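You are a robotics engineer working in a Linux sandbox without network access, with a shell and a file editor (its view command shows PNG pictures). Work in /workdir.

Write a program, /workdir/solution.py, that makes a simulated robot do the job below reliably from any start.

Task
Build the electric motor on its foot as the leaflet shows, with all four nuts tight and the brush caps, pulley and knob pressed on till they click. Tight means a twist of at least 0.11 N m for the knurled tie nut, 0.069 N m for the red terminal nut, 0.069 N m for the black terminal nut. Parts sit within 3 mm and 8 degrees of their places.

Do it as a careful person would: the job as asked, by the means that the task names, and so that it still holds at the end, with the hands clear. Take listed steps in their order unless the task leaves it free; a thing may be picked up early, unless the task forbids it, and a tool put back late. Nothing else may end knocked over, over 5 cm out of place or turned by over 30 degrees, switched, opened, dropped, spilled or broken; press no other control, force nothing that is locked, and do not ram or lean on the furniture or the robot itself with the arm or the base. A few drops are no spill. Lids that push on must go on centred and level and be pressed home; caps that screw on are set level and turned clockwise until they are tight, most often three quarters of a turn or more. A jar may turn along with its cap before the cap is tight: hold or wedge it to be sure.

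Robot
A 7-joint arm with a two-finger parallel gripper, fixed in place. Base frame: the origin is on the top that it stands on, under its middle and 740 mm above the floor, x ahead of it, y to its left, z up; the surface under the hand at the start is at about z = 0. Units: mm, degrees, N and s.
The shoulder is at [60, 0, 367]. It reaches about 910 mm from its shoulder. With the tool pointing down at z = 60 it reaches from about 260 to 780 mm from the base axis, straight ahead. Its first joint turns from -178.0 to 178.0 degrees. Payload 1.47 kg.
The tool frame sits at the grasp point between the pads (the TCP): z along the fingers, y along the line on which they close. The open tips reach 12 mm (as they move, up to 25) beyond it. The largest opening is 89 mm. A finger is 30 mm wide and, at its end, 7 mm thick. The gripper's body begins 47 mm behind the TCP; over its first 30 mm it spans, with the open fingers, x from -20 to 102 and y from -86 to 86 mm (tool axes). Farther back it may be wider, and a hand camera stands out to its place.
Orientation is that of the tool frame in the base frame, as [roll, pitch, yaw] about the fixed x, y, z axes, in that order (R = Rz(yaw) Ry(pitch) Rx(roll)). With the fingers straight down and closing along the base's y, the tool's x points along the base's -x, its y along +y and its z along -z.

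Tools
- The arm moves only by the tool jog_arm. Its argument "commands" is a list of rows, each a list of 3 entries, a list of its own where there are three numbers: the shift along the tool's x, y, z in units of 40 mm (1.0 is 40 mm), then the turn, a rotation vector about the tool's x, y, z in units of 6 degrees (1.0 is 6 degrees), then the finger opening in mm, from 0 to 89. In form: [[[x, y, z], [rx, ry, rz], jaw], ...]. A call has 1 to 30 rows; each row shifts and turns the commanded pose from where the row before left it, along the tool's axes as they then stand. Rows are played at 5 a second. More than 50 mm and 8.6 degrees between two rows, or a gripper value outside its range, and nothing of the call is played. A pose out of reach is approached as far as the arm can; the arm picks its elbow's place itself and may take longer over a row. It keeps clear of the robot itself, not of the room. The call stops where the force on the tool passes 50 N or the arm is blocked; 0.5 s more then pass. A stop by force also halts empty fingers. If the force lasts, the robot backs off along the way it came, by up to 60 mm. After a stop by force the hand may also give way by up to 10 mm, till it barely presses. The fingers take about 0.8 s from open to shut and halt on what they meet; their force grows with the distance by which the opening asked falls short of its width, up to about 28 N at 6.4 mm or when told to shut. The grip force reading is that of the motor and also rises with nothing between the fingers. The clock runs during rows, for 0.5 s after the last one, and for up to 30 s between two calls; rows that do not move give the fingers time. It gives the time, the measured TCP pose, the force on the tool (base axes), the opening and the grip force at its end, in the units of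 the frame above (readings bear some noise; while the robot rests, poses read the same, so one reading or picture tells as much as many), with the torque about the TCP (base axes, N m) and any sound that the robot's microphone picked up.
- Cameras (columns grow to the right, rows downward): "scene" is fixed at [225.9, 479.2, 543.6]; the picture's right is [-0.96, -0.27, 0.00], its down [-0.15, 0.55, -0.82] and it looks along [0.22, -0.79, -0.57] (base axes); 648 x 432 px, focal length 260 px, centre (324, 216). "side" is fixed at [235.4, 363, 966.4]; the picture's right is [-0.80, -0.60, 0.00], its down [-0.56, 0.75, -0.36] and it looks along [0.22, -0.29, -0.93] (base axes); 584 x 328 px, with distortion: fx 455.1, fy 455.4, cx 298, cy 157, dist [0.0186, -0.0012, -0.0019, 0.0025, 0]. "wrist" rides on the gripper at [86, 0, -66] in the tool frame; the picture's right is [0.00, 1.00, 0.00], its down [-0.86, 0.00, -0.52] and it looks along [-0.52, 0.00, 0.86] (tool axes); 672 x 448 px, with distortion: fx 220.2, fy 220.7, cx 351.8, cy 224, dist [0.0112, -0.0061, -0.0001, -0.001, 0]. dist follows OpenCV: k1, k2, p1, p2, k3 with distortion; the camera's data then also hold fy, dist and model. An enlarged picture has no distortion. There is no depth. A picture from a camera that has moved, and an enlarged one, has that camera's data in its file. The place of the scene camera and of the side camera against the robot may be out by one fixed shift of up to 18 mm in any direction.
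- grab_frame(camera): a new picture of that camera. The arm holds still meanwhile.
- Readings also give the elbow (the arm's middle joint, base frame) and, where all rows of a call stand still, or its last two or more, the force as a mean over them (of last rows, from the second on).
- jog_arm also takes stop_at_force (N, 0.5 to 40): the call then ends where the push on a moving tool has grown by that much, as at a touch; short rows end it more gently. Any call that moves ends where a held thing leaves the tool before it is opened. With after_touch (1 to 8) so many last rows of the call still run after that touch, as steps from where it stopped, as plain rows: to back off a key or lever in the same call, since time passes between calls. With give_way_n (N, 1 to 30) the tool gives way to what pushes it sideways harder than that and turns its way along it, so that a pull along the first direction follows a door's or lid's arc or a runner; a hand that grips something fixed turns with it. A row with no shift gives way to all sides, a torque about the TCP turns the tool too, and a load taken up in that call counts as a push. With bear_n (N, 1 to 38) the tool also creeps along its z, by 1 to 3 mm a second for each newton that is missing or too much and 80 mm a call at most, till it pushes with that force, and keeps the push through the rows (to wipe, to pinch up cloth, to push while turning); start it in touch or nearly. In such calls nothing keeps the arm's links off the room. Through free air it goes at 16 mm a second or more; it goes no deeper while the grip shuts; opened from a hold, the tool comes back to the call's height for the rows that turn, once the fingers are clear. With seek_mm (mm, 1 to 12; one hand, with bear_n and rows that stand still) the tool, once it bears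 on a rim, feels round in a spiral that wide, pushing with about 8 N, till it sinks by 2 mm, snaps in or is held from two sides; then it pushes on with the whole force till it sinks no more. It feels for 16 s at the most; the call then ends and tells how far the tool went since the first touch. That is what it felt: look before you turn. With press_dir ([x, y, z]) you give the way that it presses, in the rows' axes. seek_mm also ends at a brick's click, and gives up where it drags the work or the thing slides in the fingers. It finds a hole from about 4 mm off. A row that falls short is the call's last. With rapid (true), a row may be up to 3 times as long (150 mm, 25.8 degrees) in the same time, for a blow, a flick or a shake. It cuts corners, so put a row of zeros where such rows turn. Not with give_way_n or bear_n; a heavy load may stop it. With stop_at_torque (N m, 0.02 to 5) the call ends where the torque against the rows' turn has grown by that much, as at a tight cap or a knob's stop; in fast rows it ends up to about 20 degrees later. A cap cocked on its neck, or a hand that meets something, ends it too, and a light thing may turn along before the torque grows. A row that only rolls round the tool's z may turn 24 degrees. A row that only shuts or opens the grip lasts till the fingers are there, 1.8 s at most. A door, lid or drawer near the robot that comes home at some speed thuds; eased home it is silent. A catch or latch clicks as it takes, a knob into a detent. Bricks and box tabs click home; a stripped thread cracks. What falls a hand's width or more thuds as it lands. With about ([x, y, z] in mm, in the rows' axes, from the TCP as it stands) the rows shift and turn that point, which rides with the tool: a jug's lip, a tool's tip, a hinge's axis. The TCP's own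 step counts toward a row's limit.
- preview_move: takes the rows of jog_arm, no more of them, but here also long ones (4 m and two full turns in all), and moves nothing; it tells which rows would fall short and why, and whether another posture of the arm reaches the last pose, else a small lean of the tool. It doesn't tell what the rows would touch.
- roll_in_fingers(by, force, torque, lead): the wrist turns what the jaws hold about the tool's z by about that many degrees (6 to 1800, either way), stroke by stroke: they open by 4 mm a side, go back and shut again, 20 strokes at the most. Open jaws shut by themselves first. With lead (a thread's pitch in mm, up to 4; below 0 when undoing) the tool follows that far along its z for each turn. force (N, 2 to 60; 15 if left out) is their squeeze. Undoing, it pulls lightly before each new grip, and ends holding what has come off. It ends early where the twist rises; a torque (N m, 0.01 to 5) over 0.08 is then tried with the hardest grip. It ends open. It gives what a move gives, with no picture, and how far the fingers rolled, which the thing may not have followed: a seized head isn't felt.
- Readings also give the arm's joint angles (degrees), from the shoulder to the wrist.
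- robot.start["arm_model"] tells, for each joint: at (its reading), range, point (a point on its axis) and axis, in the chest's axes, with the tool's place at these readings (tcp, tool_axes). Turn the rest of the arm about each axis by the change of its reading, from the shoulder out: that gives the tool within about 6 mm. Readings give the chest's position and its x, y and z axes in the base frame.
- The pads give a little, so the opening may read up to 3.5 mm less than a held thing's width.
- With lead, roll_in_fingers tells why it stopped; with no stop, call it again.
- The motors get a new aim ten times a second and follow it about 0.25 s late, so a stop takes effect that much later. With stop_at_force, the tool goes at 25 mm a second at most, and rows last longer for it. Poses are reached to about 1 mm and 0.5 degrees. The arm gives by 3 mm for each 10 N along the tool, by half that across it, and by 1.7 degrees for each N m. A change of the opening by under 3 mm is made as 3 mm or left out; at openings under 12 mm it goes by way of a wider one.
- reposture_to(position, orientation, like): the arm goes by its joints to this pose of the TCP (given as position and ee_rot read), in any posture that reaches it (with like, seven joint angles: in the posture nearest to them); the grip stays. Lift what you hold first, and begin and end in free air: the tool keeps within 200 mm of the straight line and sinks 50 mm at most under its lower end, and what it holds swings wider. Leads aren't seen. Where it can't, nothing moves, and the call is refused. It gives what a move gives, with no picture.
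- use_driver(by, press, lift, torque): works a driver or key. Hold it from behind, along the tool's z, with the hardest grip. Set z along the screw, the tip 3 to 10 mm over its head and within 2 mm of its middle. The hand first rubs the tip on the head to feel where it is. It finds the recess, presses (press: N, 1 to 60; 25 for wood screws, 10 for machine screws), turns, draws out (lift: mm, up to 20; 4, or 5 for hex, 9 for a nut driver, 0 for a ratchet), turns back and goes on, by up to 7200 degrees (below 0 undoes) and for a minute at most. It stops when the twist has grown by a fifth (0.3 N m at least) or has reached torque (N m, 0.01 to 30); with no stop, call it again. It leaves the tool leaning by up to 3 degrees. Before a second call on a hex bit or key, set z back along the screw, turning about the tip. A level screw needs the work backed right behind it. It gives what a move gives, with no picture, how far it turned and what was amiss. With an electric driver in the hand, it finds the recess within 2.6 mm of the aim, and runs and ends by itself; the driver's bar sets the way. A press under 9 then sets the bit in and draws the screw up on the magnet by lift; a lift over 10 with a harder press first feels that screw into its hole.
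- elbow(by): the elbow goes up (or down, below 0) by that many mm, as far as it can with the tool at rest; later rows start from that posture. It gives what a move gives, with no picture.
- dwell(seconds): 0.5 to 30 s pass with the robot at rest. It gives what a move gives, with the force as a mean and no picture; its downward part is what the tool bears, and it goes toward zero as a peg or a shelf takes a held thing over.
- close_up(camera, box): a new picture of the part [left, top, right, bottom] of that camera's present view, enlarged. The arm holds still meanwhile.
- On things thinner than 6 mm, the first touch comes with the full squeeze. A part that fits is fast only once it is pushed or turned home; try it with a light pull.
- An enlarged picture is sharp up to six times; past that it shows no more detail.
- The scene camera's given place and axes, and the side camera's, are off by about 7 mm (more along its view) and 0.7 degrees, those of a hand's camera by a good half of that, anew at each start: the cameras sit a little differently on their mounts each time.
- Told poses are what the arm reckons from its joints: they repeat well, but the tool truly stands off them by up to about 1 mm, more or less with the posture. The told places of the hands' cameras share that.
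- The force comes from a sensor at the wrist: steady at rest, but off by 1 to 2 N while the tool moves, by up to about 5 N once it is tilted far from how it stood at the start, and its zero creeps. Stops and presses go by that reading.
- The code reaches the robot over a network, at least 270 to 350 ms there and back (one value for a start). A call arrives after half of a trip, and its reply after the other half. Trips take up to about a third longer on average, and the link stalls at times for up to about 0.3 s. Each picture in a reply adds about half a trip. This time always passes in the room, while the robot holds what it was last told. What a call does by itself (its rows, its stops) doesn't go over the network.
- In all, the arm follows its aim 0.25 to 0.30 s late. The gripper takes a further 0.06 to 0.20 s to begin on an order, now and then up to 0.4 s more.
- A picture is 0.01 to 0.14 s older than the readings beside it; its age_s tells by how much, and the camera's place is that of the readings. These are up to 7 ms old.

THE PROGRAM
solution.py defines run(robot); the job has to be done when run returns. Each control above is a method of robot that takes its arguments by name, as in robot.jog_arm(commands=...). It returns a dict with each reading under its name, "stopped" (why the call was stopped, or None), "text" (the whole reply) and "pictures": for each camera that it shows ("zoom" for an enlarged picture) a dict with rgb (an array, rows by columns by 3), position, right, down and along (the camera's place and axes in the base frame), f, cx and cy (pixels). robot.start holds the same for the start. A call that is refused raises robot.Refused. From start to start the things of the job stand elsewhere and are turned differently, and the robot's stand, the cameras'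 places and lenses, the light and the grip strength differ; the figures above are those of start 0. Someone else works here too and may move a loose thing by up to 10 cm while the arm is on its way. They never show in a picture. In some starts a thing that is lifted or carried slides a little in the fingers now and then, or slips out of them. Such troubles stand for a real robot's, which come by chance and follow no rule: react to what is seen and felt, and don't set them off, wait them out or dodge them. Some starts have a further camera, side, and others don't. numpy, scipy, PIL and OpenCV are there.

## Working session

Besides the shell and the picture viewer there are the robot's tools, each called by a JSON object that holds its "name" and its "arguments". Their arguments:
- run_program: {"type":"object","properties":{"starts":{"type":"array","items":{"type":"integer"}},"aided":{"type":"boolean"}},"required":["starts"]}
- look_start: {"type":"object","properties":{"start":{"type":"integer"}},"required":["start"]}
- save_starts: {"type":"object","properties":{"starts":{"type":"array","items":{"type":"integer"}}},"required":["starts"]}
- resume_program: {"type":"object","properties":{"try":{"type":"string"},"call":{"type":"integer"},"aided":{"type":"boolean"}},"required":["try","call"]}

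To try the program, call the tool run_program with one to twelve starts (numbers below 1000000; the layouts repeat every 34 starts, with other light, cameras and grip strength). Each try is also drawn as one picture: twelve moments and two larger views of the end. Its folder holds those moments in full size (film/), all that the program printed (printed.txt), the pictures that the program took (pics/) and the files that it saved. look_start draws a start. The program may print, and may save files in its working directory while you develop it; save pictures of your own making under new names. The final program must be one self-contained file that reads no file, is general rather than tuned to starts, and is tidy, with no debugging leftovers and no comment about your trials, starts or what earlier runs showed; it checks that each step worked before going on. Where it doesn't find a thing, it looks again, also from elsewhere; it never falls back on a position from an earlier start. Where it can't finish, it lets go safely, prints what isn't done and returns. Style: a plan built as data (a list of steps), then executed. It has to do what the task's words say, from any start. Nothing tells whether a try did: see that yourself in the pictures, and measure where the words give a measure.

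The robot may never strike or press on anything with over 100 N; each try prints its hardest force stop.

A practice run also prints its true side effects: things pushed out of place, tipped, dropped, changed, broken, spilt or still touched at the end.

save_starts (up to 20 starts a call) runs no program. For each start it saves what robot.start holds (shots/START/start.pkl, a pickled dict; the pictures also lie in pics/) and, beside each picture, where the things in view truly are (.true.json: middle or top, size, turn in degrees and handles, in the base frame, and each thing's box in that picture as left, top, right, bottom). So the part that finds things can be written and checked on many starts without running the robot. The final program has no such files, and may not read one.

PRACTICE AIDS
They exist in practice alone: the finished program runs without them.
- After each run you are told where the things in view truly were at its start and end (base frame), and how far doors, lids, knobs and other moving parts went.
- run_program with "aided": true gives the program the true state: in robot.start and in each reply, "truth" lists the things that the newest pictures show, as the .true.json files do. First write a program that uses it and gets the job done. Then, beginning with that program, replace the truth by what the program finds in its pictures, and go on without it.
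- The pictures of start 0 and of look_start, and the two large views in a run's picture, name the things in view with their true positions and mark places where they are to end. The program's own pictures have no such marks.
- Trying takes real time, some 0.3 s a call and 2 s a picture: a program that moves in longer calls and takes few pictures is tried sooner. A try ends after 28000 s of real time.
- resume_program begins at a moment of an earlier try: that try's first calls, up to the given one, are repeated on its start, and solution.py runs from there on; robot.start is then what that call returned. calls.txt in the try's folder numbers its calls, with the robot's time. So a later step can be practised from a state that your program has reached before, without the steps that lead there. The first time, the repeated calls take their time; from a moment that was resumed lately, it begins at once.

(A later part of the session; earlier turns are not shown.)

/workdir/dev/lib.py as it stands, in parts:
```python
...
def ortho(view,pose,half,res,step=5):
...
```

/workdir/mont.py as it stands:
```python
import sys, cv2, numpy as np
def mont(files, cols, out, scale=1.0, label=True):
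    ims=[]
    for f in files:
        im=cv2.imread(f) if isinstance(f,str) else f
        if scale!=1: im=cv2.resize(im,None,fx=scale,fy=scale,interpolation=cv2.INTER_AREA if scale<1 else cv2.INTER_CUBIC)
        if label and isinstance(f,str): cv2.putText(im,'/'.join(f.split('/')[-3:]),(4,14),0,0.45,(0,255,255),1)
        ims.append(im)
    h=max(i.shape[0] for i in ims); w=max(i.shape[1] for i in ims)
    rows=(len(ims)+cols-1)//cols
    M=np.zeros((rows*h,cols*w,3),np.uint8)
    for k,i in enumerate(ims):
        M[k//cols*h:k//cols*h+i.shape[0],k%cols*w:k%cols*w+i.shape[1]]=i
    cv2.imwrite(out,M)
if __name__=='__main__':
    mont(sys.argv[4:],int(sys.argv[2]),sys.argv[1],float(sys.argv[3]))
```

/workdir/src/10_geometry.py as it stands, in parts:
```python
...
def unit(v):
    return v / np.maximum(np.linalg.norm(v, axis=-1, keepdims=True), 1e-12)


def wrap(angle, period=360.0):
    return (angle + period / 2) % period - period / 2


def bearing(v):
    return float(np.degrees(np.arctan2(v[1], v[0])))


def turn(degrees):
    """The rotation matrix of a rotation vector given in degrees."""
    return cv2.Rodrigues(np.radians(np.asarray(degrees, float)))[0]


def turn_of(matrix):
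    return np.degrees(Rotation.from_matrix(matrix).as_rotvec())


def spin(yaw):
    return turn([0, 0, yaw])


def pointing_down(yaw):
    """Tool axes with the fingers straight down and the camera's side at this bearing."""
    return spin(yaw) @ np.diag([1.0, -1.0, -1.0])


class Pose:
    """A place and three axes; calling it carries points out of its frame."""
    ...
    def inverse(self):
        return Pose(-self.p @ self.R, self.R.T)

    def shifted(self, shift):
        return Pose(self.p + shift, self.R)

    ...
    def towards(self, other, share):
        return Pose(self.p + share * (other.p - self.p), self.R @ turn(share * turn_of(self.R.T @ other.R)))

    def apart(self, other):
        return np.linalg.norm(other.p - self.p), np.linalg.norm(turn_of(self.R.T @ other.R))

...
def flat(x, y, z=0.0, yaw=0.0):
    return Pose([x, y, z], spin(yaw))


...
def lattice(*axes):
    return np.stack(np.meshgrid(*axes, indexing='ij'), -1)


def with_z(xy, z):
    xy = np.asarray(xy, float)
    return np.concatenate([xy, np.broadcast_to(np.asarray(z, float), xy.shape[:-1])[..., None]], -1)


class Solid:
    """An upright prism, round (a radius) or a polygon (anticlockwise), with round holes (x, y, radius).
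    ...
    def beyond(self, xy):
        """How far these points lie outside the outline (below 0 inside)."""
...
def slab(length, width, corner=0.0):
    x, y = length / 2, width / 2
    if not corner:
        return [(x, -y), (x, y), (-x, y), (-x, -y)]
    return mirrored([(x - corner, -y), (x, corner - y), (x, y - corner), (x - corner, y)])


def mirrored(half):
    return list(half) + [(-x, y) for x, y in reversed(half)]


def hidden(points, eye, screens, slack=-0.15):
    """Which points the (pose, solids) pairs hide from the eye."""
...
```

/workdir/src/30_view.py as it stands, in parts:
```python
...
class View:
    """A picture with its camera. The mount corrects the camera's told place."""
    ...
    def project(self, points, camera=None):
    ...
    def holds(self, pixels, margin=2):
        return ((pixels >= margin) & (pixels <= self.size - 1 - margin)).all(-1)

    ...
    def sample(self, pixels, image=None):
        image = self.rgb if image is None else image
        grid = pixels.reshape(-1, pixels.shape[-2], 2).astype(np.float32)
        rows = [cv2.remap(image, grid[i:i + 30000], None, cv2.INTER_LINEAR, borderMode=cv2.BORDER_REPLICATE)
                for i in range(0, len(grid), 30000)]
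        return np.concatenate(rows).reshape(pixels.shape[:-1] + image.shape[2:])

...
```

{"name": "run_program", "arguments": {"starts": [0]}}

```text
start 0: the program ran to its end; ended at 51 s after 29 calls; force stops 0; side effects: none; picture: runs/008_start0/film.png
truly, at the start (base frame, mm): steel spacer middle [511.0, 187.0, 6.0], turned -116.0 degrees; brass spacer middle [315.0, 92.0, 8.0], turned 31.0 degrees; steel spacer middle [393.0, 292.0, 6.0], turned 119.0 degrees; brass spacer middle [784.0, 182.0, 8.0], turned 110.0 degrees; field core middle [627.0, 214.0, 9.0], turned -136.0 degrees; field coil middle [453.0, 221.0, 22.0], turned -155.0 degrees; motor armature middle [602.0, 372.0, 43.0], turned 165.0 degrees; brush plate middle [425.0, -96.0, 15.0], turned -143.0 degrees; copper switch wheel middle [635.0, 82.0, 6.0], turned 75.0 degrees; knurled tie nut middle [515.0, -57.0, 5.0], turned -95.0 degrees; knurled tie nut middle [343.0, -189.0, 5.0], turned -62.0 degrees; brush cap middle [370.0, -12.0, 8.0], turned 119.0 degrees; brush cap middle [151.0, -48.0, 8.0], turned -77.0 degrees; teal motor pulley middle [356.0, 206.0, 7.0], turned 145.0 degrees; cream switch knob middle [388.0, 243.0, 7.0], turned 17.0 degrees; red terminal nut middle [336.0, 53.0, 6.0], turned 26.0 degrees
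truly, at the end (base frame, mm): steel spacer middle [511.0, 187.0, 6.0], turned -116.0 degrees; brass spacer middle [315.0, 92.0, 8.0], turned 31.0 degrees; steel spacer middle [393.0, 292.0, 6.0], turned 119.0 degrees; brass spacer middle [784.0, 182.0, 8.0], turned 110.0 degrees; field core middle [627.0, 214.0, 9.0], turned -136.0 degrees; field coil middle [453.0, 221.0, 22.0], turned -155.0 degrees; motor armature middle [602.0, 372.0, 43.0], turned 165.0 degrees; brush plate middle [425.0, -96.0, 15.0], turned -143.0 degrees; copper switch wheel middle [635.0, 82.0, 6.0], turned 75.0 degrees; knurled tie nut middle [515.0, -57.0, 5.0], turned -95.0 degrees; knurled tie nut middle [343.0, -189.0, 5.0], turned -62.0 degrees; brush cap middle [370.0, -12.0, 8.0], turned 119.0 degrees; brush cap middle [151.0, -48.0, 8.0], turned -77.0 degrees; teal motor pulley middle [356.0, 206.0, 7.0], turned 145.0 degrees; cream switch knob middle [388.0, 243.0, 7.0], turned 17.0 degrees; red terminal nut middle [336.0, 53.0, 6.0], turned 26.0 degrees
go [440.   0. 300.] err [-0.3  0.5 -0.5] [ 0.2 -0.1  0. ] [-42.0, -20.2, 39.4, 137.3, 14.6, 59.3, 168.1] None 1.5 88.8
go [330. -20. 430.] err [-0.1  0.2 -0.2] [-0.   -0.2  -0.32] [-14.4, -41.3, 6.7, 134.8, 4.6, 86.4, 68.2] None 9.6 88.8
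go [330. -20. 430.] err [-0.1  0.2 -0.3] [ 0.1  -0.2  -0.02] [-14.5, -41.3, 6.8, 134.8, 4.7, 86.4, 68.5] None 12.9 19.6
go [330. -20. 430.] err [-0.1  0.2 -0.3] [ 0.1  -0.2  -0.02] [-14.5, -41.3, 6.8, 134.8, 4.7, 86.4, 68.5] None 15.4 19.6
go [330. -20. 430.] err [-0.1 -0.3 -0.5] [ 0.1  -0.3  -0.02] [9.5, -41.4, -9.3, 134.6, -6.1, 86.7, -8.8] None 20.1 19.6
go [330. -20. 430.] err [-0.1 -0.3 -0.5] [ 0.1  -0.3  -0.02] [9.5, -41.4, -9.3, 134.6, -6.1, 86.7, -8.8] None 22.5 19.6
go [ 400. -200.  200.] err [-0.1 -0.1 -0.3] [ 0.   0.1 -0.2] [-1.3, -2.6, -29.3, 142.9, -2.0, 39.4, -9.2] None 27.2 88.8
go [330. 250. 120.] err [-0.6  0.1 -0.8] [-0.2 -0.2  0.2] [33.6, 7.1, 8.8, 150.1, -3.0, 23.2, 15.3] None 31.3 88.8
go [400.   0. 250.] err [-0.2 -0.6 -0.9] [-0.1  0.  -0.1] [13.6, -19.5, -13.6, 149.8, -6.1, 49.4, 4.7] None 34.5 88.8
go [560. 150. 330.] err [-0.8 -0.2 -1.4] [ 0.2 -0.2 -0.3] [14.1, 9.6, 2.8, 105.0, -0.6, 65.2, 166.9] None 40.0 88.8
go [450. -20. 330.] err [-0.4 -0.5 -1.3] [-0.2 -0.  -0. ] [82.1, 70.3, -116.7, 126.7, 58.3, 98.0, 158.5] None 45.2 88.8
go [662. 332. 130.] err [-187.5 -310.3  174.8] [ 5.00e-02 -2.80e-01 -1.59e+02] [58.5, 112.0, -134.8, 121.8, 87.4, 138.7, 175.6] None 47.3 88.8
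go [672. 332.  60.] err [-199.9 -311.8  234.2] [ 1.600e-01 -1.100e-01 -1.595e+02] [54.6, 117.6, -138.4, 123.4, 91.9, 144.0, 175.2] None 48.5 88.8
go [672. 332. 160.] err [-199.9 -311.6  234.1] [ 1.600e-01 -1.100e-01 -1.596e+02] [54.1, 98.1, -141.1, 110.4, 77.4, 140.5, 172.0] None 50.8 88.8
```

```bash
cd /workdir; cat > dev/m5.py <<'E'
from lib import *
L=pickle.load(open('runs/008_start0/log.pkl','rb')); x=np.load('dev/x_007.npy'); mount=Pose(x[:3],turn(x[3:6]))
H=[l for l in L if l['tag']=='hand']; ims=[]
for k,l in enumerate(H):
    v=View(l['pic']); T=Pose(l['p'],l['R'])
    # plane: side view
    if k<3: R=T.R@np.array([[0,1,0],[0,0,-1],[-1,0,0]]).T
    else: R=T.R@np.array([[1,0,0],[0,0,-1],[0,1,0]]).T
    if k in (2,4): ims.append(ortho(v,Pose(T([0,0,-10]),R),(60,50),.2,10))
    else: ims.append(ortho(v,Pose(T([0,0,-100]),R),(150,150),.5,20))
l=[l for l in L if l['tag']=='arm'][0]; v=View(l['pic']); d=unit((v.eye-[602,372,0])*[1,1,0]); 
ims.append(ortho(v,Pose([602,372,43],np.stack([np.cross(UP,d),UP,d],1)),(50,60),.2,10))
mont(ims,3,'v/a.png')
mont([l['pic']['rgb'][:,:,::-1].copy() for l in L if l['tag']=='base'][:6],3,'v/b.png',.8)
E
python3 dev/m5.py
```

```text
(no output)
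```

View /workdir/v/a.png

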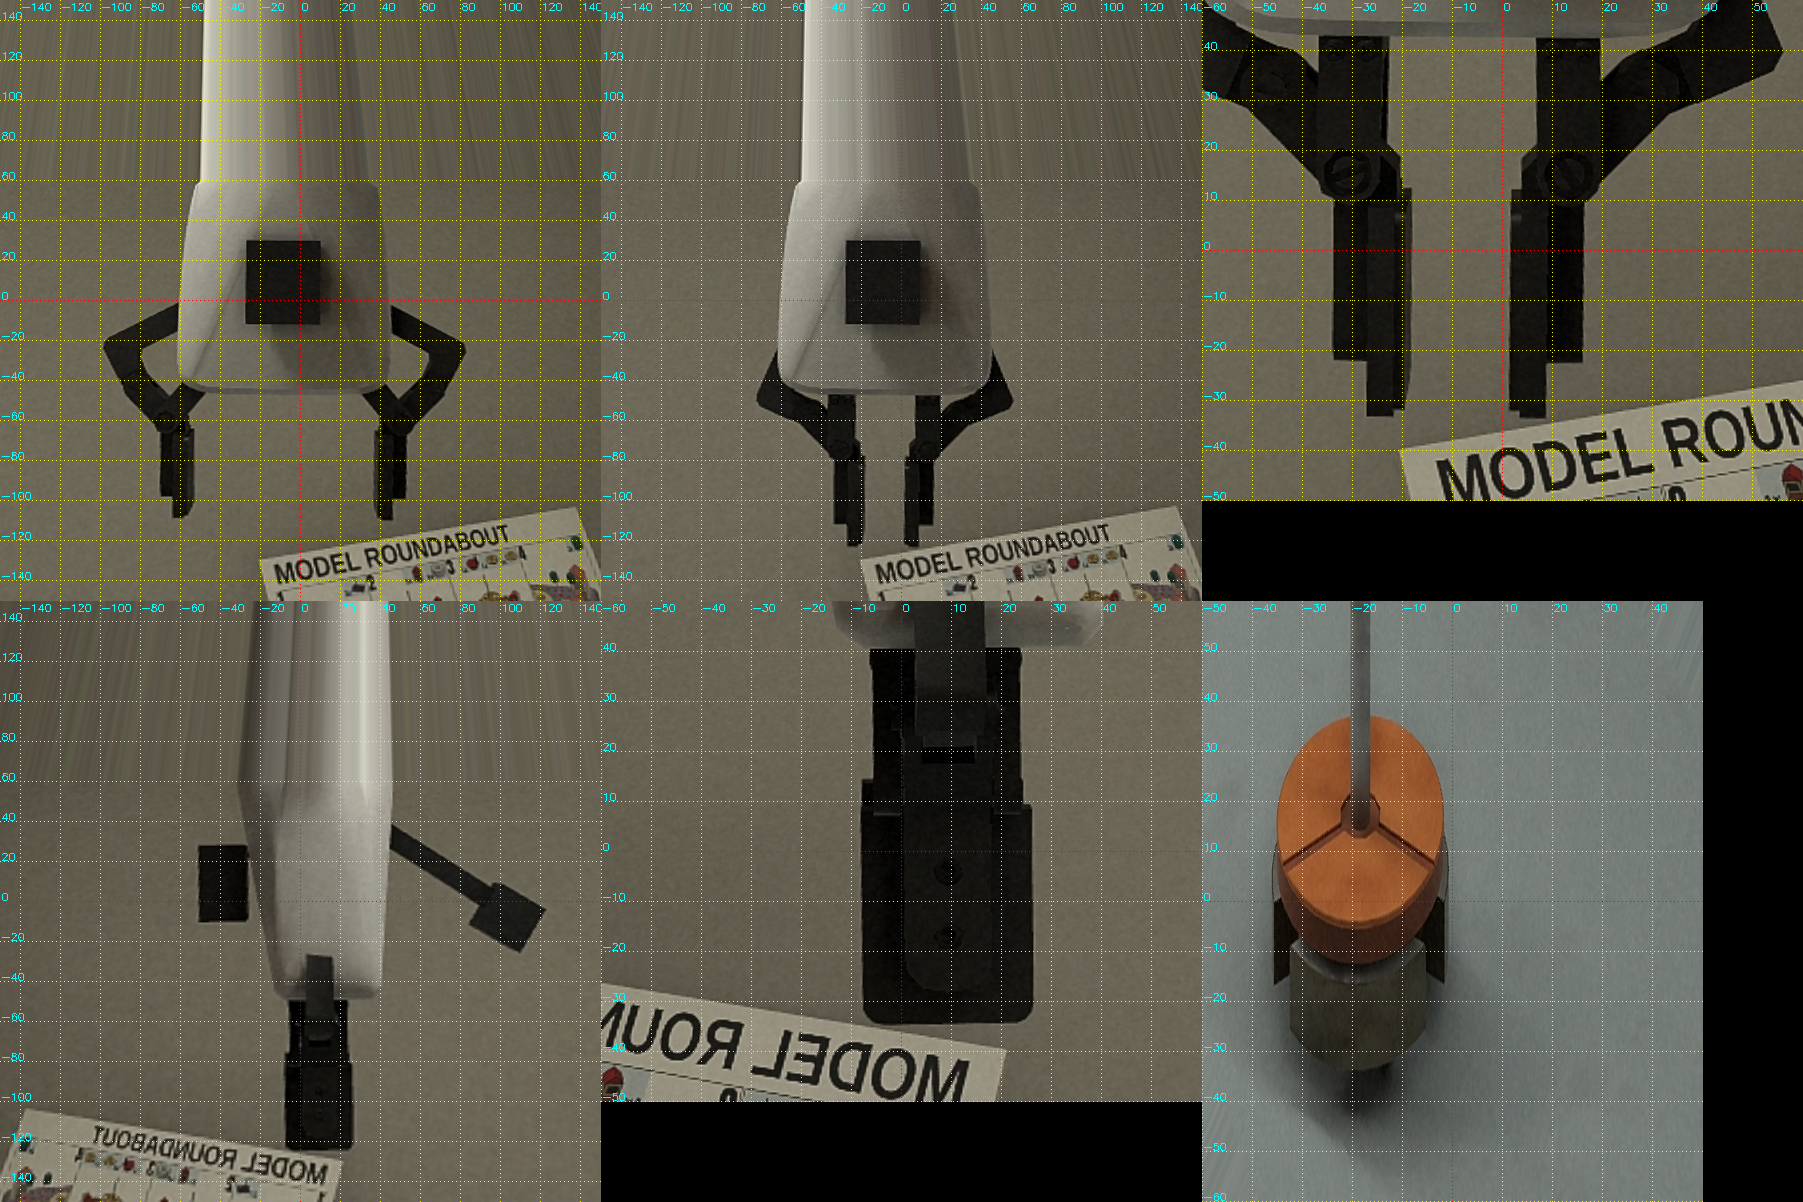

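View /workdir/v/b.png

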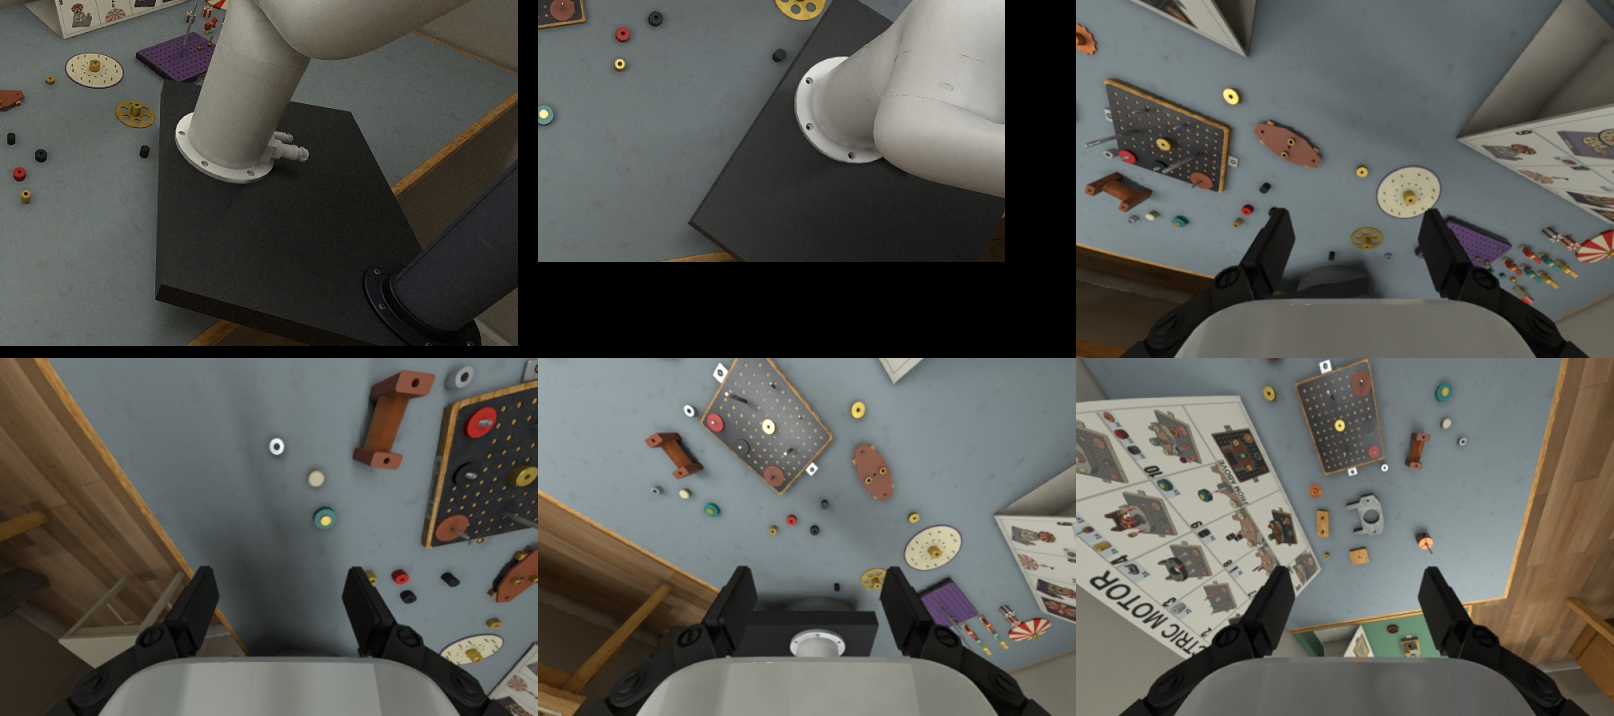

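```bash
cd /workdir; cat > dev/m6.py <<'E'
from lib import *
L=pickle.load(open('runs/008_start0/log.pkl','rb')); x=np.load('dev/x_007.npy'); mount=Pose(x[:3],turn(x[3:6]))
B=[l for l in L if l['tag']=='base']
foot=flat(x[6],x[7],0,x[9])
ims=[ortho(View(B[1]['pic']),flat(0,0,100),(250,250),1,50),ortho(View(B[0]['pic']),flat(0,0,100),(250,250),1,50),ortho(View(B[4]['pic'],mount),flat(0,0,100),(250,250),1,50)]
mont(ims,3,'v/b.png')
mont([ortho(View(B[k]['pic'],mount),foot,(700,500),1.6,100) for k in (5,6)],2,'v/a.png')
a,b=cv2.imread('v/a.png'),cv2.imread('v/b.png'); mont([a,b],1,'v/a.png')
for s in range(0,34,3):
    d=pickle.load(open(f'shots/{s}/start.pkl','rb')); T=Pose(d['position'],Rotation.from_euler('xyz',d['ee_rot'],degrees=True).as_matrix()); v=View(d['pictures']['wrist']); c=T.inverse()*v.told; print(c.p,c.R[:,2],d['pictures']['wrist']['cx'],d['pictures']['wrist']['dist'])
E
python3 dev/m6.py
```

```text
[ 86.09  -0.4  -65.75] [-0.52  0.    0.86] 351.8 [ 0.01 -0.01 -0.   -0.    0.  ]
[ 86.5    0.05 -66.9 ] [-0.52  0.    0.86] 351.8 [ 0.01 -0.01 -0.   -0.    0.  ]
[ 86.62   0.05 -66.65] [-0.52  0.    0.86] 351.8 [ 0.01 -0.01 -0.   -0.    0.  ]
[ 86.82  -0.03 -67.35] [-0.52 -0.    0.86] 351.8 [ 0.01 -0.01 -0.   -0.    0.  ]
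[ 86.37  -0.4  -67.1 ] [-0.52 -0.    0.86] 351.8 [ 0.01 -0.01 -0.   -0.    0.  ]
[ 86.3   0.3 -67. ] [-0.52 -0.    0.86] 351.8 [ 0.01 -0.01 -0.   -0.    0.  ]
[ 86.48  -0.4  -67.35] [-0.52 -0.    0.86] 351.8 [ 0.01 -0.01 -0.   -0.    0.  ]
[ 86.8   -0.35 -67.3 ] [-0.52  0.    0.86] 351.8 [ 0.01 -0.01 -0.   -0.    0.  ]
[ 86.3    0.15 -66.8 ] [-0.52  0.    0.86] 351.8 [ 0.01 -0.01 -0.   -0.    0.  ]
[ 86.8   -0.05 -66.2 ] [-0.52  0.    0.86] 351.8 [ 0.01 -0.01 -0.   -0.    0.  ]
[ 86.8  -0.1 -67.3] [-0.52 -0.    0.86] 351.8 [ 0.01 -0.01 -0.   -0.    0.  ]
[ 86.6  -0.3 -67.3] [-0.52  0.    0.86] 351.8 [ 0.01 -0.01 -0.   -0.    0.  ]
```

View /workdir/v/a.png

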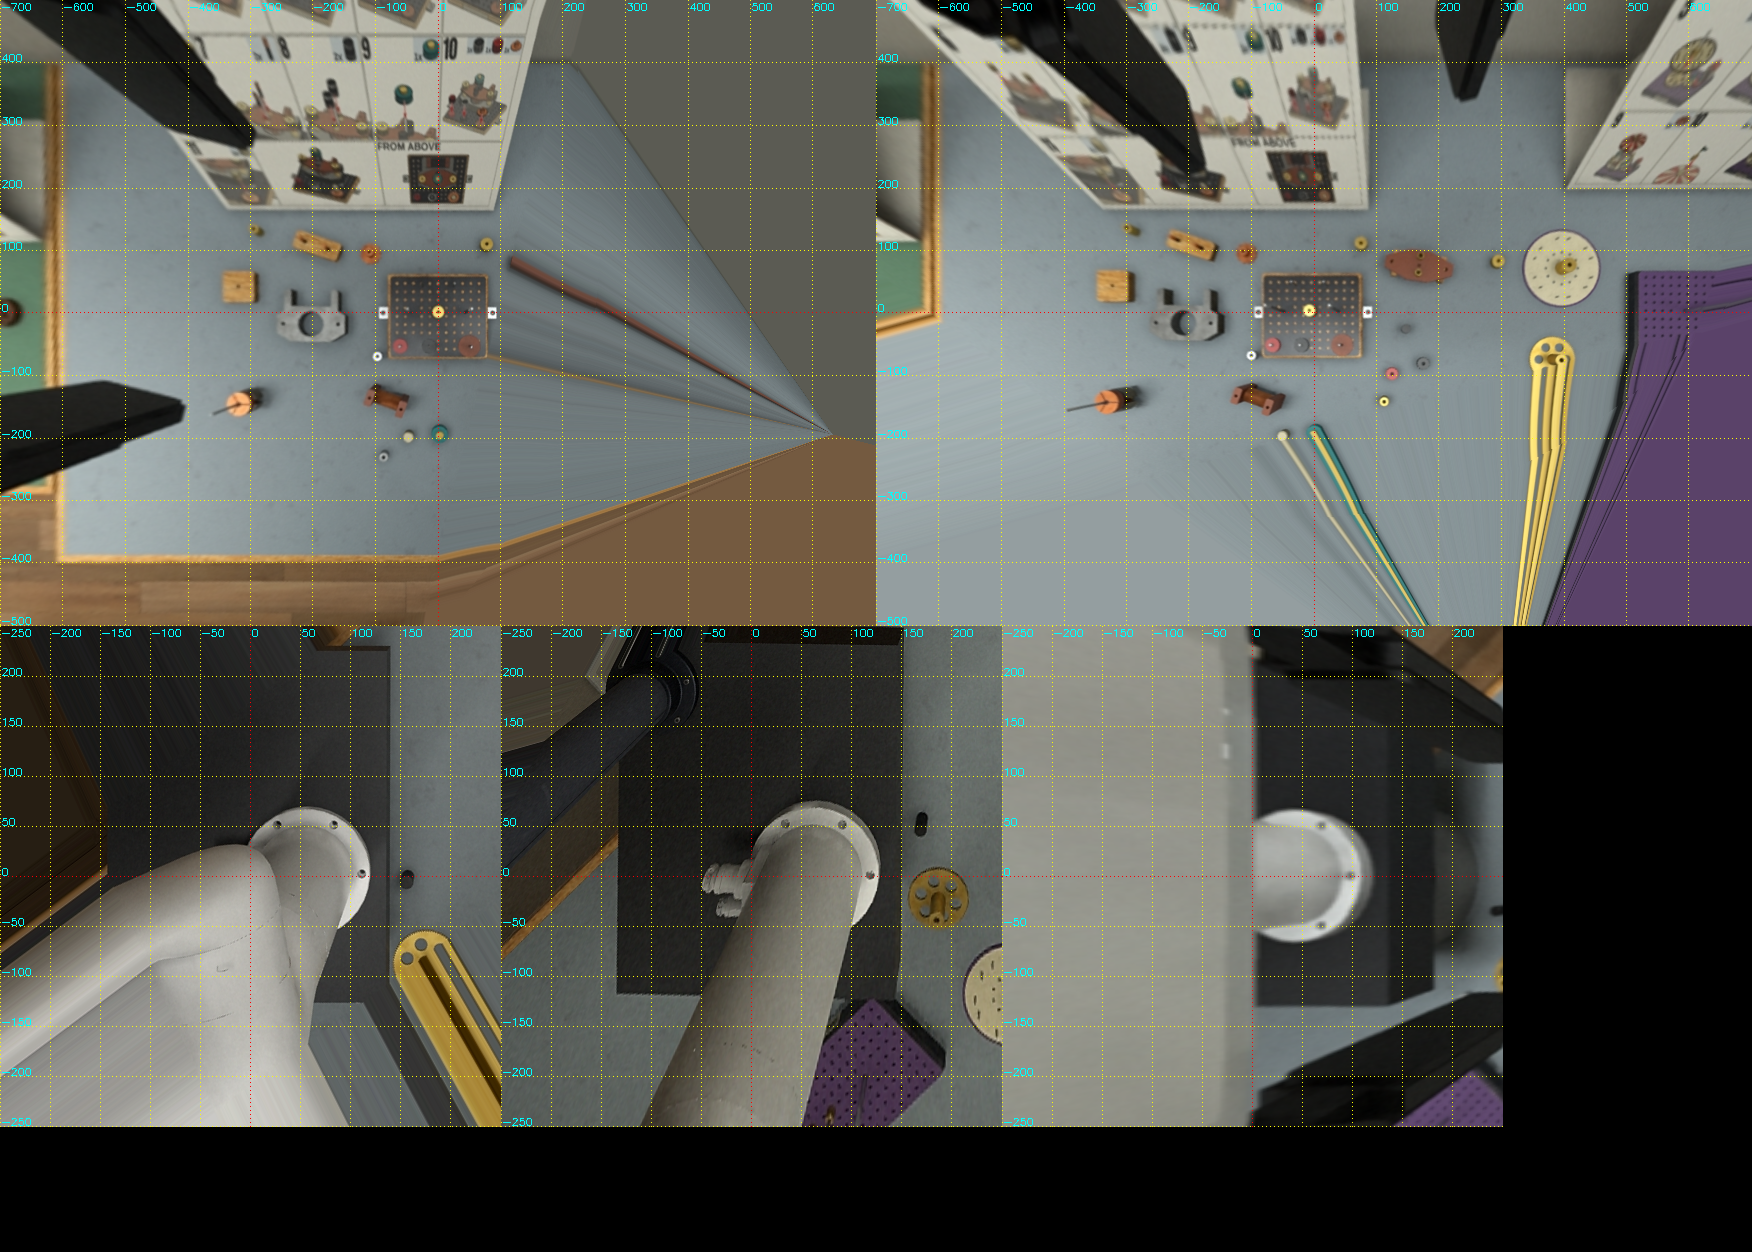

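```bash
cd /workdir; cat > src/20_shapes.py <<'E'
# ---------------------------------------------------------------- the kit

PLATE_TOP = 14.0
ROD, PIN, HOLDER, FRONT = 42.0, (24.0, 41.0), 13.0, -52.0
RED_POST, BLACK_POST, SWITCH_POST = (-58.0, FRONT), (-14.0, FRONT), (48.0, FRONT)


def post(radius, low, tip, flat_radius, at=(0, 0)):
    """A pin with a pointed end."""
    return [Solid(radius, low, tip - 2.2, at, marks='s'), Solid(flat_radius, tip - 2.2, tip, at, marks='t')]


FOOT = [Solid(slab(152, 132, 3), 0, 13, (0, -6.3), marks=''),
        Solid(slab(146, 126, 3), 13, PLATE_TOP, (0, -6.3), marks=''),
        Solid(slab(190, 18), 0, 5, marks=''),
        Solid(9, PLATE_TOP, 24, holes=[(0, 0, 2.2)]),
        Solid(11, PLATE_TOP, 19, RED_POST), Solid(11, PLATE_TOP, 19, BLACK_POST),
        Solid(17, PLATE_TOP, 17, SWITCH_POST),
        *post(2.5, 19, 26, 1.4, RED_POST), *post(2.5, 19, 26, 1.4, BLACK_POST), *post(2, 17, 38, 0.9, SWITCH_POST),
        *post(2.5, PLATE_TOP, 75, 1.4, (-ROD, 0)), *post(2.5, PLATE_TOP, 75, 1.4, (ROD, 0)),
        *post(2, PLATE_TOP, 34, 0.9, (-PIN[0], PIN[1])), *post(2, PLATE_TOP, 34, 0.9, PIN)]
FOOT_HOLES = np.array([(12.7 * i, 12.7 * j - 6.0, PLATE_TOP - 0.5) for i in range(-5, 6) for j in range(-4, 5)
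                       if (j > -3 or 0 <= i <= 2) and not (j in (0, 1) and abs(i) in (0, 3))])

SHAPES = {
    'steel spacer': [Solid(6.9, 0, 11.9, holes=[(0, 0, 3)])],
    'brass spacer': [Solid(6.9, 0, 15.9, holes=[(0, 0, 3)])],
    'field core': [Solid(mirrored([(30, -27), (52, -14), (52, 14), (41, 20.5), (41, 50), (38, 53), (30.5, 53),
                                   (30.5, 27)]), 0, 18, holes=[(-ROD, 0, 2.8), (ROD, 0, 2.8), (0, 0, 19.5)])],
    'field coil': [Solid(slab(11, 24, 1.5), 0, 43, (x, 0), [(x, 0, 2.4)]) for x in (-24, 24)]
    + [Solid(slab(37, 17), 13, 29, marks='')],
    'armature': [Solid(17, 33, 39.6, marks='ts'), Solid(18, 12, 29, marks='bs'), Solid(2, 0, 12, marks=''),
                 *post(2, 39.6, 86, 0.9)],
    'brush plate': [Solid(mirrored([(16, -24), (53, -9), (53, 9), (16, 24)]), 0, 2.9, marks='th',
                          holes=[(-ROD, 0, 2.9), (ROD, 0, 2.9), (0, 0, 2.4)])]
    + [Solid(4.8, 2.9, 11, (0, y), [(0, y, 3.3)], marks='th') for y in (-HOLDER, HOLDER)],
    'tie nut': [Solid(9.6, 0, 10, holes=[(0, 0, 2.8)])],
    'carbon brush': [Solid(3, 0, 24)],
    'brush cap': [Solid(7, 0, 16.5)],
    'pulley': [Solid(13, 0, 9.3), Solid(6, 9.3, 12.8)],
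    'red nut': [Solid(9.3, 0, 12, holes=[(0, 0, 2.85)])],
    'black nut': [Solid(9.3, 0, 12, holes=[(0, 0, 2.85)])],
    'switch wheel': [Solid(15.5, 0, 2.5, marks='t'), Solid(6.8, 2.5, 12, holes=[(0, 0, 2.4)])],
    'switch knob': [Solid(8, 0, 11.5), Solid(6.5, 11.5, 13, marks='t')],
    'brush block': [Solid(slab(72, 28, 3), 0, 12)],
}
E
cat > src/40_arm.py <<'E'
# ---------------------------------------------------------------- the arm

WIDEST = 89.0
YAW_LIMIT = 140.0


class Trouble(Exception):
    """A step did not work out as planned."""


def tip_reach(gap):
    """How far the finger tips reach beyond the TCP at this opening."""
    return np.sqrt(55.0 ** 2 - (gap / 2 - 9) ** 2) - 30.0


def hand_boxes(gap, narrowest=None):
    """The hand as boxes [low corner, high corner] in the tool frame, over a range of openings."""
    narrowest = gap if narrowest is None else narrowest
    inner, outer = narrowest / 2, gap / 2
    tip, short = max(tip_reach(gap), tip_reach(narrowest)), min(tip_reach(gap), tip_reach(narrowest))
    finger = [(16, 0, 7, 11, 0), (16, 0, 15, 43, 10.5), (15, 2, 20, 53, 42), (15, 2, 36, 76, 51), (8, 30, 55, 100, 60)]
    boxes = []
    for x, near, far, back, front in finger:
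        boxes.append([(-x, inner + near, short - back), (x, outer + far, tip - front)])
        boxes.append([(-x, -outer - far, short - back), (x, -inner - near, tip - front)])
    return np.array(boxes + [[(-28, -53, -90), (28, 53, -47)], [(-39, -53, -160), (39, 53, -90)],
                             [(-63, -19, -130), (-30, 19, -88)], [(74, -18, -110), (116, 18, -70)],
                             [(30, -8, -140), (90, 8, -92)], [(-46, -46, -300), (46, 46, -160)]], float)


def hand_solids(gap):
    return [Solid(slab(*(high - low)[:2]), low[2], high[2], (low + high)[:2] / 2) for low, high in hand_boxes(gap)[:11]]


def box_distances(points, boxes):
    """The distance of the nearest point from each box."""
    out = np.maximum(boxes[:, None, 0] - points, points - boxes[:, None, 1])
    return (np.linalg.norm(np.maximum(out, 0), axis=-1) + np.minimum(out.max(-1), 0)).min(1)


def swing_of(tool):
    """The rotation vector, level, that leans a tool pointing straight down into this one."""
    axis = np.cross(-UP, tool.R[:, 2])
    return unit(axis) * np.degrees(np.arctan2(np.linalg.norm(axis), -tool.R[2, 2]))


def heading_of(tool):
    return bearing((turn(-swing_of(tool)) @ tool.R)[:, 0])


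class Arm:
    """Moves the hand through poses of the base frame and keeps the latest readings."""

    def __init__(self, robot):
        self.robot = robot
        self.read(robot.start)
        self.aim, self.jaw = self.tool, min(self.gap, WIDEST)
        model = robot.start['arm_model']
        points, axes = np.array(model['point']), np.array(model['axis'])
        self.shoulder = points[1] + np.array(robot.start['chest position'])
        self.upper, self.fore = np.linalg.norm(points[3] - points[1]), np.linalg.norm(points[4] - points[3])
        folded = turn(axes[3] * (model['range'][3][1] - model['at'][3])) @ (points[4] - points[3])
        self.shortest = np.linalg.norm(points[3] + folded - points[1])
        self.hand_length = (np.array(model['tcp']) - points[5]) @ axes[6]
        self.wrist_offset = np.linalg.norm(np.cross(np.array(model['tcp']) - points[5], axes[6]))

    def read(self, reply):
        self.tool = Pose(reply['position'], Rotation.from_euler('xyz', reply['ee_rot'], degrees=True).as_matrix())
        self.gap, self.joints = reply['finger_gap'], reply['joint angles']
        self.force = np.array(reply.get('mean force', reply['contact_force']), float)
        self.torque = np.array(reply['ft_torque'], float)
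        self.stopped, self.text = reply['stopped'], reply['text']

    def bearing_of(self, tool):
        return bearing(tool.p - self.shoulder)

    def twist_of(self, tool):
        """The camera's side against the way out from the shoulder; the last joint can't pass 180 degrees."""
        return wrap(heading_of(tool) - self.bearing_of(tool))

    def wrist_of(self, tool):
        out, along = unit((tool.p - self.shoulder) * [1, 1, 0]), tool.R[:, 2]
        return tool.p - self.hand_length * along - self.wrist_offset * unit(out - (out @ along) * along)

    def elbow_of(self, tool):
        span = self.wrist_of(tool) - self.shoulder
        length, way = np.linalg.norm(span), unit(span)
        along = min((length ** 2 + self.upper ** 2 - self.fore ** 2) / (2 * length), self.upper)
        return self.shoulder + along * way + np.sqrt(self.upper ** 2 - along ** 2) * unit(UP - way[2] * way)

    def slack(self, tool):
        """By how many millimetres the pose lies within the arm's reach."""
        span = np.linalg.norm(self.wrist_of(tool) - self.shoulder)
        return min(self.upper + self.fore - 6 - span, span - self.shortest - 12)

    def between(self, start, end, share):
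        """A pose on the straight way that keeps the last joint within its range."""
        twists = [self.twist_of(start), self.twist_of(end)]
        if start is self.aim:
            twists[0] = wrap(twists[0] + self.joints[6]) - self.joints[6]
        swings = [spin(-self.bearing_of(pose)) @ swing_of(pose) for pose in (start, end)]
        place = Pose(start.p + share * (end.p - start.p))
        out = self.bearing_of(place)
        return Pose(place.p, turn(spin(out) @ (swings[0] + share * (swings[1] - swings[0])))
                    @ pointing_down(out + twists[0] + share * (twists[1] - twists[0])))

    def rows(self, poses, step, jaw):
        rows, here = [], self.aim
        for pose in poses:
            start = here
            shift, angle = start.apart(pose)
            count = int(max(1, np.ceil(shift / step), np.ceil(angle / 8.3)))
            for i in range(count):
                there = start.towards(pose, (i + 1) / count)
                rows.append([(here.inside(there.p) / 40).tolist(), (turn_of(here.R.T @ there.R) / 6).tolist(), jaw])
                here = there
        return rows

    def play(self, poses, step=40.0, jaw=None, rest=0, **options):
        """Goes through the poses. Returns whether the arm got to their end unstopped."""
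        self.jaw = self.jaw if jaw is None else float(np.clip(jaw, 0, WIDEST))
        rows = self.rows(poses, step, self.jaw) + [[[0, 0, 0], [0, 0, 0], self.jaw]] * rest
        for i in range(0, len(rows), 30):
            self.read(self.robot.jog_arm(commands=rows[i:i + 30], **options))
            if self.stopped:
                self.aim = self.tool
                return False
        goal = poses[-1] if poses else self.aim
        shift, angle = goal.apart(self.tool)
        arrived = shift < 6 and angle < 3
        self.aim = goal.towards(self.tool, 0.25) if arrived and not options.get('bear_n') else self.tool
        return arrived

    def set_jaw(self, jaw):
        self.play([], jaw=jaw, rest=1)

    def settle(self, goal, within=0.45):
        """Brings the measured pose close to the goal; the joints stick a little, so each try starts from above."""
        for _ in range(3):
            miss = goal.p - self.tool.p
            if np.linalg.norm(miss[:2]) < within and abs(miss[2]) < 0.8 and goal.apart(self.tool)[1] < 0.45:
                break
            aim = Pose(self.aim.p + 0.7 * miss, turn(0.7 * turn_of(goal.R @ self.tool.R.T)) @ self.aim.R)
            self.play([aim.shifted(-3 * aim.R[:, 2]), aim], rest=1)
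E
cat > src/50_foot.py <<'E'
# ---------------------------------------------------------------- the foot and the hand camera's mount

def opponent(rgb):
    """Lightness, red against green and yellow against blue, each free of the light's strength."""
    tone = np.log(rgb.astype(np.float32) + 24)
    return np.stack([tone.mean(-1), tone[..., 0] - tone[..., 1], tone[..., 1] - tone[..., 2]], -1)


def foot_colours(xy):
    """The foot from above, as opponent colours against the bench."""
    patches = [(FOOT[0], (0, 0.3, 0.5)), (FOOT[1], (-0.5, 0.08, 0.03)), (FOOT[3], (0.1, 0.2, 0.8)),
               (FOOT[4], (0, 0.9, 0.1)), (FOOT[6], (-0.2, 0.5, 0.25))]
    colours = np.zeros(xy.shape[:-1] + (3,), np.float32)
    for solid, colour in patches:
        colours[solid.beyond(xy) < 0] = colour
    return colours


def guess_feet(view, count=3):
    """The places on the bench that look most like the foot, with their likeness."""
    cell, weights = 3.0, np.float32([0.35, 1.0, 0.7])
    grid = lattice(np.arange(-300, 951, cell), np.arange(-900, 901, cell))
    points = with_z(grid, PLATE_TOP + 2)
    pixels = view.project(points)
    inside = view.holds(pixels) & (view.camera.inside(points)[..., 2] > 50)
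    plan = opponent(view.sample(pixels)) * weights
    plan[~inside] = np.median(plan[inside], 0)
    plan += np.random.default_rng(0).normal(0, 0.02, plan.shape).astype(np.float32)
    patch = lattice(*[np.arange(-96, 97, cell)] * 2)
    best, best_yaw = -1.0, 0.0
    for yaw in range(0, 360, 8):
        template = cv2.GaussianBlur(foot_colours(patch @ spin(yaw)[:2, :2]) * weights, (0, 0), 1.0)
        likeness = cv2.matchTemplate(plan, template, cv2.TM_CCOEFF_NORMED)
        best_yaw, best = np.where(likeness > best, yaw, best_yaw), np.maximum(best, likeness)
    peaks = np.argwhere(best == ndimage.maximum_filter(best, 21))
    peaks = sorted(map(tuple, peaks), key=lambda peak: -best[peak])[:count]
    half = len(patch) // 2
    return [(float(best[i, j]), flat(*grid[i + half, j + half], 0, best_yaw[i, j])) for i, j in peaks]


def lay_on_holes(view, foot, shift=16, swivel=9):
    """The pose near this one at which the foot's holes fall on wood-coloured spots."""
    cell, half = 0.5, 110
    patch = with_z(lattice(*[np.arange(-half, half, cell)] * 2), FOOT_HOLES[0, 2])
    wood = opponent(view.sample(view.project(foot(patch))))[..., 1:].sum(-1)
    spots = np.clip(cv2.GaussianBlur(wood, (0, 0), 1.3 / cell) - cv2.GaussianBlur(wood, (0, 0), 3.5 / cell), -0.1, 0.1)
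    shifts = lattice(*[np.arange(-shift, shift + 0.1)] * 2).reshape(-1, 2)
    best = (-np.inf, foot)
    for yaw in np.arange(-swivel, swivel + 0.1):
        for scale in (0.96, 0.98, 1.0, 1.02, 1.04):
            holes = scale * FOOT_HOLES[:, :2] @ spin(yaw)[:2, :2].T
            index = np.round((shifts[:, None] + holes + half) / cell).astype(int)
            score = spots[index[..., 0], index[..., 1]].mean(1)
            if score.max() > best[0]:
                best = (score.max(), foot * flat(*shifts[score.argmax()], 0, yaw))
    return best[1]


def find_holes(view, foot, screens=()):
    """The foot's holes that the picture shows near their expected places: their points and pixels."""
    patch = with_z(lattice(*[np.arange(-5.5, 5.6, 0.25)] * 2), 0)
    radius = np.linalg.norm(patch, axis=-1)
    centres = foot(FOOT_HOLES)
    clear = ~hidden(centres, view.eye, [(foot, FOOT[3:])] + view.screens + list(screens), 2.0)
    for _ in range(2):
        pixels = view.project(centres[:, None, None] + patch)
        rgb = view.sample(pixels).astype(float)
        wood = rgb[..., 0] - rgb[..., 2]
        ground = np.median(wood[:, radius > 4], 1)[:, None, None]
        peak = np.percentile(wood[:, radius < 4], 93, 1)[:, None, None]
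        share = (wood - ground) / np.maximum(peak - ground, 1)
        spot = np.clip(2 * share - 0.5, 0, 1) * (radius < 4.5)
        area = spot.sum((1, 2))
        centres = centres + (spot[..., None] * patch).sum((1, 2)) / np.maximum(area, 1)[:, None]
    good = (clear & view.holds(pixels).all((1, 2)) & ((peak - ground).ravel() > 9) & (np.abs(area / 16 - 12.5) < 5)
            & (np.percentile(share[:, radius > 4], 97, 1) < 0.4))
    return FOOT_HOLES[good], view.project(centres[good])


def fit_foot(views, foot, mount):
    """Fits the foot's place and the camera's mount to the holes. Also gives how many agree in the last view."""
    state = vec(mount.p, turn_of(mount.R), foot.p, foot.yaw)
    usual = np.array([5, 5, 10, 0.5, 0.5, 0.5])

    def poses(x):
        return flat(*x[6:]), Pose(x[:3], turn(x[3:6]))

    def misses(x, sightings):
        place, seat = poses(x)
        return [(view.project(place(points), view.told * seat) - pixels) / view.scale(place.p)
                for view, (points, pixels) in zip(views, sightings)]

    for _ in range(2):
        foot, mount = poses(state)
        for view in views:
            view.camera = view.told * mount
        sightings = [find_holes(view, foot) for view in views]
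        state = least_squares(lambda x: np.hstack([np.vstack(misses(x, sightings)).ravel(), 0.6 * x[:6] / usual,
                                                   0.6 * x[8] / 2]), state, loss='soft_l1', f_scale=0.4).x
    return *poses(state), int((np.linalg.norm(misses(state, sightings)[-1], axis=1) < 0.8).sum())
E
cat > dev/t_foot.py <<'E'
from lib import *
import time
for s in range(34):
    d=pickle.load(open(f'shots/{s}/start.pkl','rb')); out=[]
    t=time.time()
    for c in ('wrist','scene','side'):
        g=guess_feet(View(d['pictures'][c]),2); out.append('%s %.2f %s %4d | %.2f'%(c[:2],g[0][0],g[0][1].p[:2],g[0][1].yaw,g[1][0]))
    print(s,'   '.join(out),round(time.time()-t,1))
E
python3 dev/t_foot.py
```

```text
0 wr 0.74 [495.  63.] -136 | 0.38   sc 0.79 [507.  84.] -136 | 0.40   si 0.86 [495.  81.] -136 | 0.42 5.0
1 wr 0.65 [ 447. -159.]    0 | 0.45   sc 0.68 [ 456. -147.]    0 | 0.48   si 0.78 [ 435. -153.]    0 | 0.48 4.9
2 wr 0.69 [ 564. -141.]  -40 | 0.39   sc 0.72 [ 558. -138.]  -48 | 0.41   si 0.74 [ 558. -132.]  -48 | 0.41 4.7
3 wr 0.71 [297. 408.]  -87 | 0.39   sc 0.51 [ 171. -510.]  104 | 0.51   si 0.53 [306. 396.]  -87 | 0.43 5.0
4 wr 0.76 [435. 300.]    0 | 0.45   sc 0.70 [471. 300.]    0 | 0.43   si 0.85 [453. 306.]    0 | 0.46 4.6
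5 wr 0.70 [492.  78.] -136 | 0.47   sc 0.79 [510.  60.] -136 | 0.46   si 0.83 [504.  81.] -136 | 0.44 4.9
6 wr 0.78 [501. 300.]    0 | 0.44   sc 0.64 [522. 300.]    0 | 0.47   si 0.76 [513. 294.]    0 | 0.41 4.8
7 wr 0.77 [447. 246.]    0 | 0.40   sc 0.75 [423. 249.]    0 | 0.44   si 0.85 [435. 243.]    0 | 0.40 5.0
8 wr 0.80 [495. 246.]    0 | 0.49   sc 0.76 [510. 270.]    0 | 0.46   si 0.63 [507. 261.]    0 | 0.49 4.9
9 wr 0.60 [498. 246.]    0 | 0.41   sc 0.66 [489. 261.]    0 | 0.41   si 0.67 [507. 240.]    0 | 0.46 5.0
10 wr 0.81 [492.  66.] -136 | 0.45   sc 0.57 [510. 105.] -136 | 0.37   si 0.76 [498.  72.] -136 | 0.40 4.8
11 wr 0.67 [504. 297.]    0 | 0.39   sc 0.63 [486. 324.]    0 | 0.45   si 0.79 [501. 312.]    0 | 0.43 4.8
12 wr 0.71 [ 492. -159.]  -40 | 0.40   sc 0.78 [ 507. -129.]  -48 | 0.48   si 0.83 [ 498. -135.]  -48 | 0.43 4.8
13 wr 0.71 [402. 249.]    0 | 0.45   sc 0.76 [399. 264.]    0 | 0.44   si 0.78 [402. 249.]    0 | 0.43 5.0
14 wr 0.75 [456. 297.]    0 | 0.45   sc 0.79 [435. 282.]    0 | 0.44   si 0.87 [441. 291.]    0 | 0.44 4.7
15 wr 0.68 [498. 300.]    0 | 0.44   sc 0.74 [489. 303.]    0 | 0.43   si 0.76 [489. 306.]    0 | 0.45 4.8
16 wr 0.70 [483. 144.] -136 | 0.37   sc 0.74 [492. 150.] -136 | 0.40   si 0.73 [504. 141.] -136 | 0.54 4.7
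17 wr 0.80 [489. 141.] -136 | 0.42   sc 0.69 [498. 141.] -136 | 0.43   si 0.82 [495. 126.] -136 | 0.47 4.9
18 wr 0.73 [501. 303.]    0 | 0.49   sc 0.75 [510. 300.]    0 | 0.46   si 0.76 [504. 294.]    0 | 0.49 4.6
19 wr 0.68 [495. 297.]    0 | 0.42   sc 0.66 [492. 300.]    0 | 0.43   si 0.76 [495. 288.]    0 | 0.44 4.8
20 wr 0.79 [402. 294.]    0 | 0.40   sc 0.78 [396. 300.]    0 | 0.42   si 0.83 [405. 297.]    0 | 0.48 4.7
21 wr 0.77 [447. 300.]    0 | 0.43   sc 0.69 [462. 294.]    0 | 0.43   si 0.71 [453. 309.]    0 | 0.43 5.0
22 wr 0.40 [-12. 162.]    0 | 0.40   sc 0.67 [456. 291.]    0 | 0.43   si 0.75 [465. 303.]    0 | 0.45 4.8
23 wr 0.83 [399. 249.]    0 | 0.45   sc 0.76 [396. 255.]    0 | 0.43   si 0.79 [384. 252.]    0 | 0.41 4.8
24 wr 0.59 [444. 294.]    0 | 0.43   sc 0.67 [441. 312.]    0 | 0.43   si 0.62 [435. 300.]    0 | 0.44 4.6
25 wr 0.64 [483. 150.] -136 | 0.41   sc 0.61 [495. 150.] -136 | 0.44   si 0.61 [477. 138.] -136 | 0.46 5.1
26 wr 0.81 [492.  78.] -136 | 0.42   sc 0.79 [486.  75.] -136 | 0.43   si 0.64 [486.  60.] -136 | 0.43 4.8
27 wr 0.73 [ 285. -444.]  -87 | 0.49   sc 0.58 [ 300. -456.]  -87 | 0.40   si 0.77 [ 312. -459.]  -87 | 0.43 4.9
28 wr 0.76 [297. 303.]  -87 | 0.43   sc 0.58 [294. 288.]  -87 | 0.41   si 0.59 [291. 285.]  -87 | 0.43 5.1
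29 wr 0.73 [ 444. -240.]  176 | 0.39   sc 0.69 [ 453. -228.]  176 | 0.46   si 0.73 [ 447. -243.] -176 | 0.46 5.1
30 wr 0.80 [495. 291.]    0 | 0.44   sc 0.74 [492. 294.]    0 | 0.44   si 0.74 [504. 297.]    0 | 0.41 4.9
31 wr 0.78 [495.  78.] -136 | 0.38   sc 0.65 [498.  84.] -136 | 0.45   si 0.65 [504.  84.] -136 | 0.41 5.1
32 wr 0.62 [ 252. -444.]  -87 | 0.45   sc 0.73 [ 225. -450.]  -87 | 0.44   si 0.75 [ 231. -450.]  -87 | 0.43 4.8
33 wr 0.63 [399. 195.]    0 | 0.44   sc 0.70 [396. 192.]    0 | 0.43   si 0.75 [390. 198.]    0 | 0.43 4.8
```

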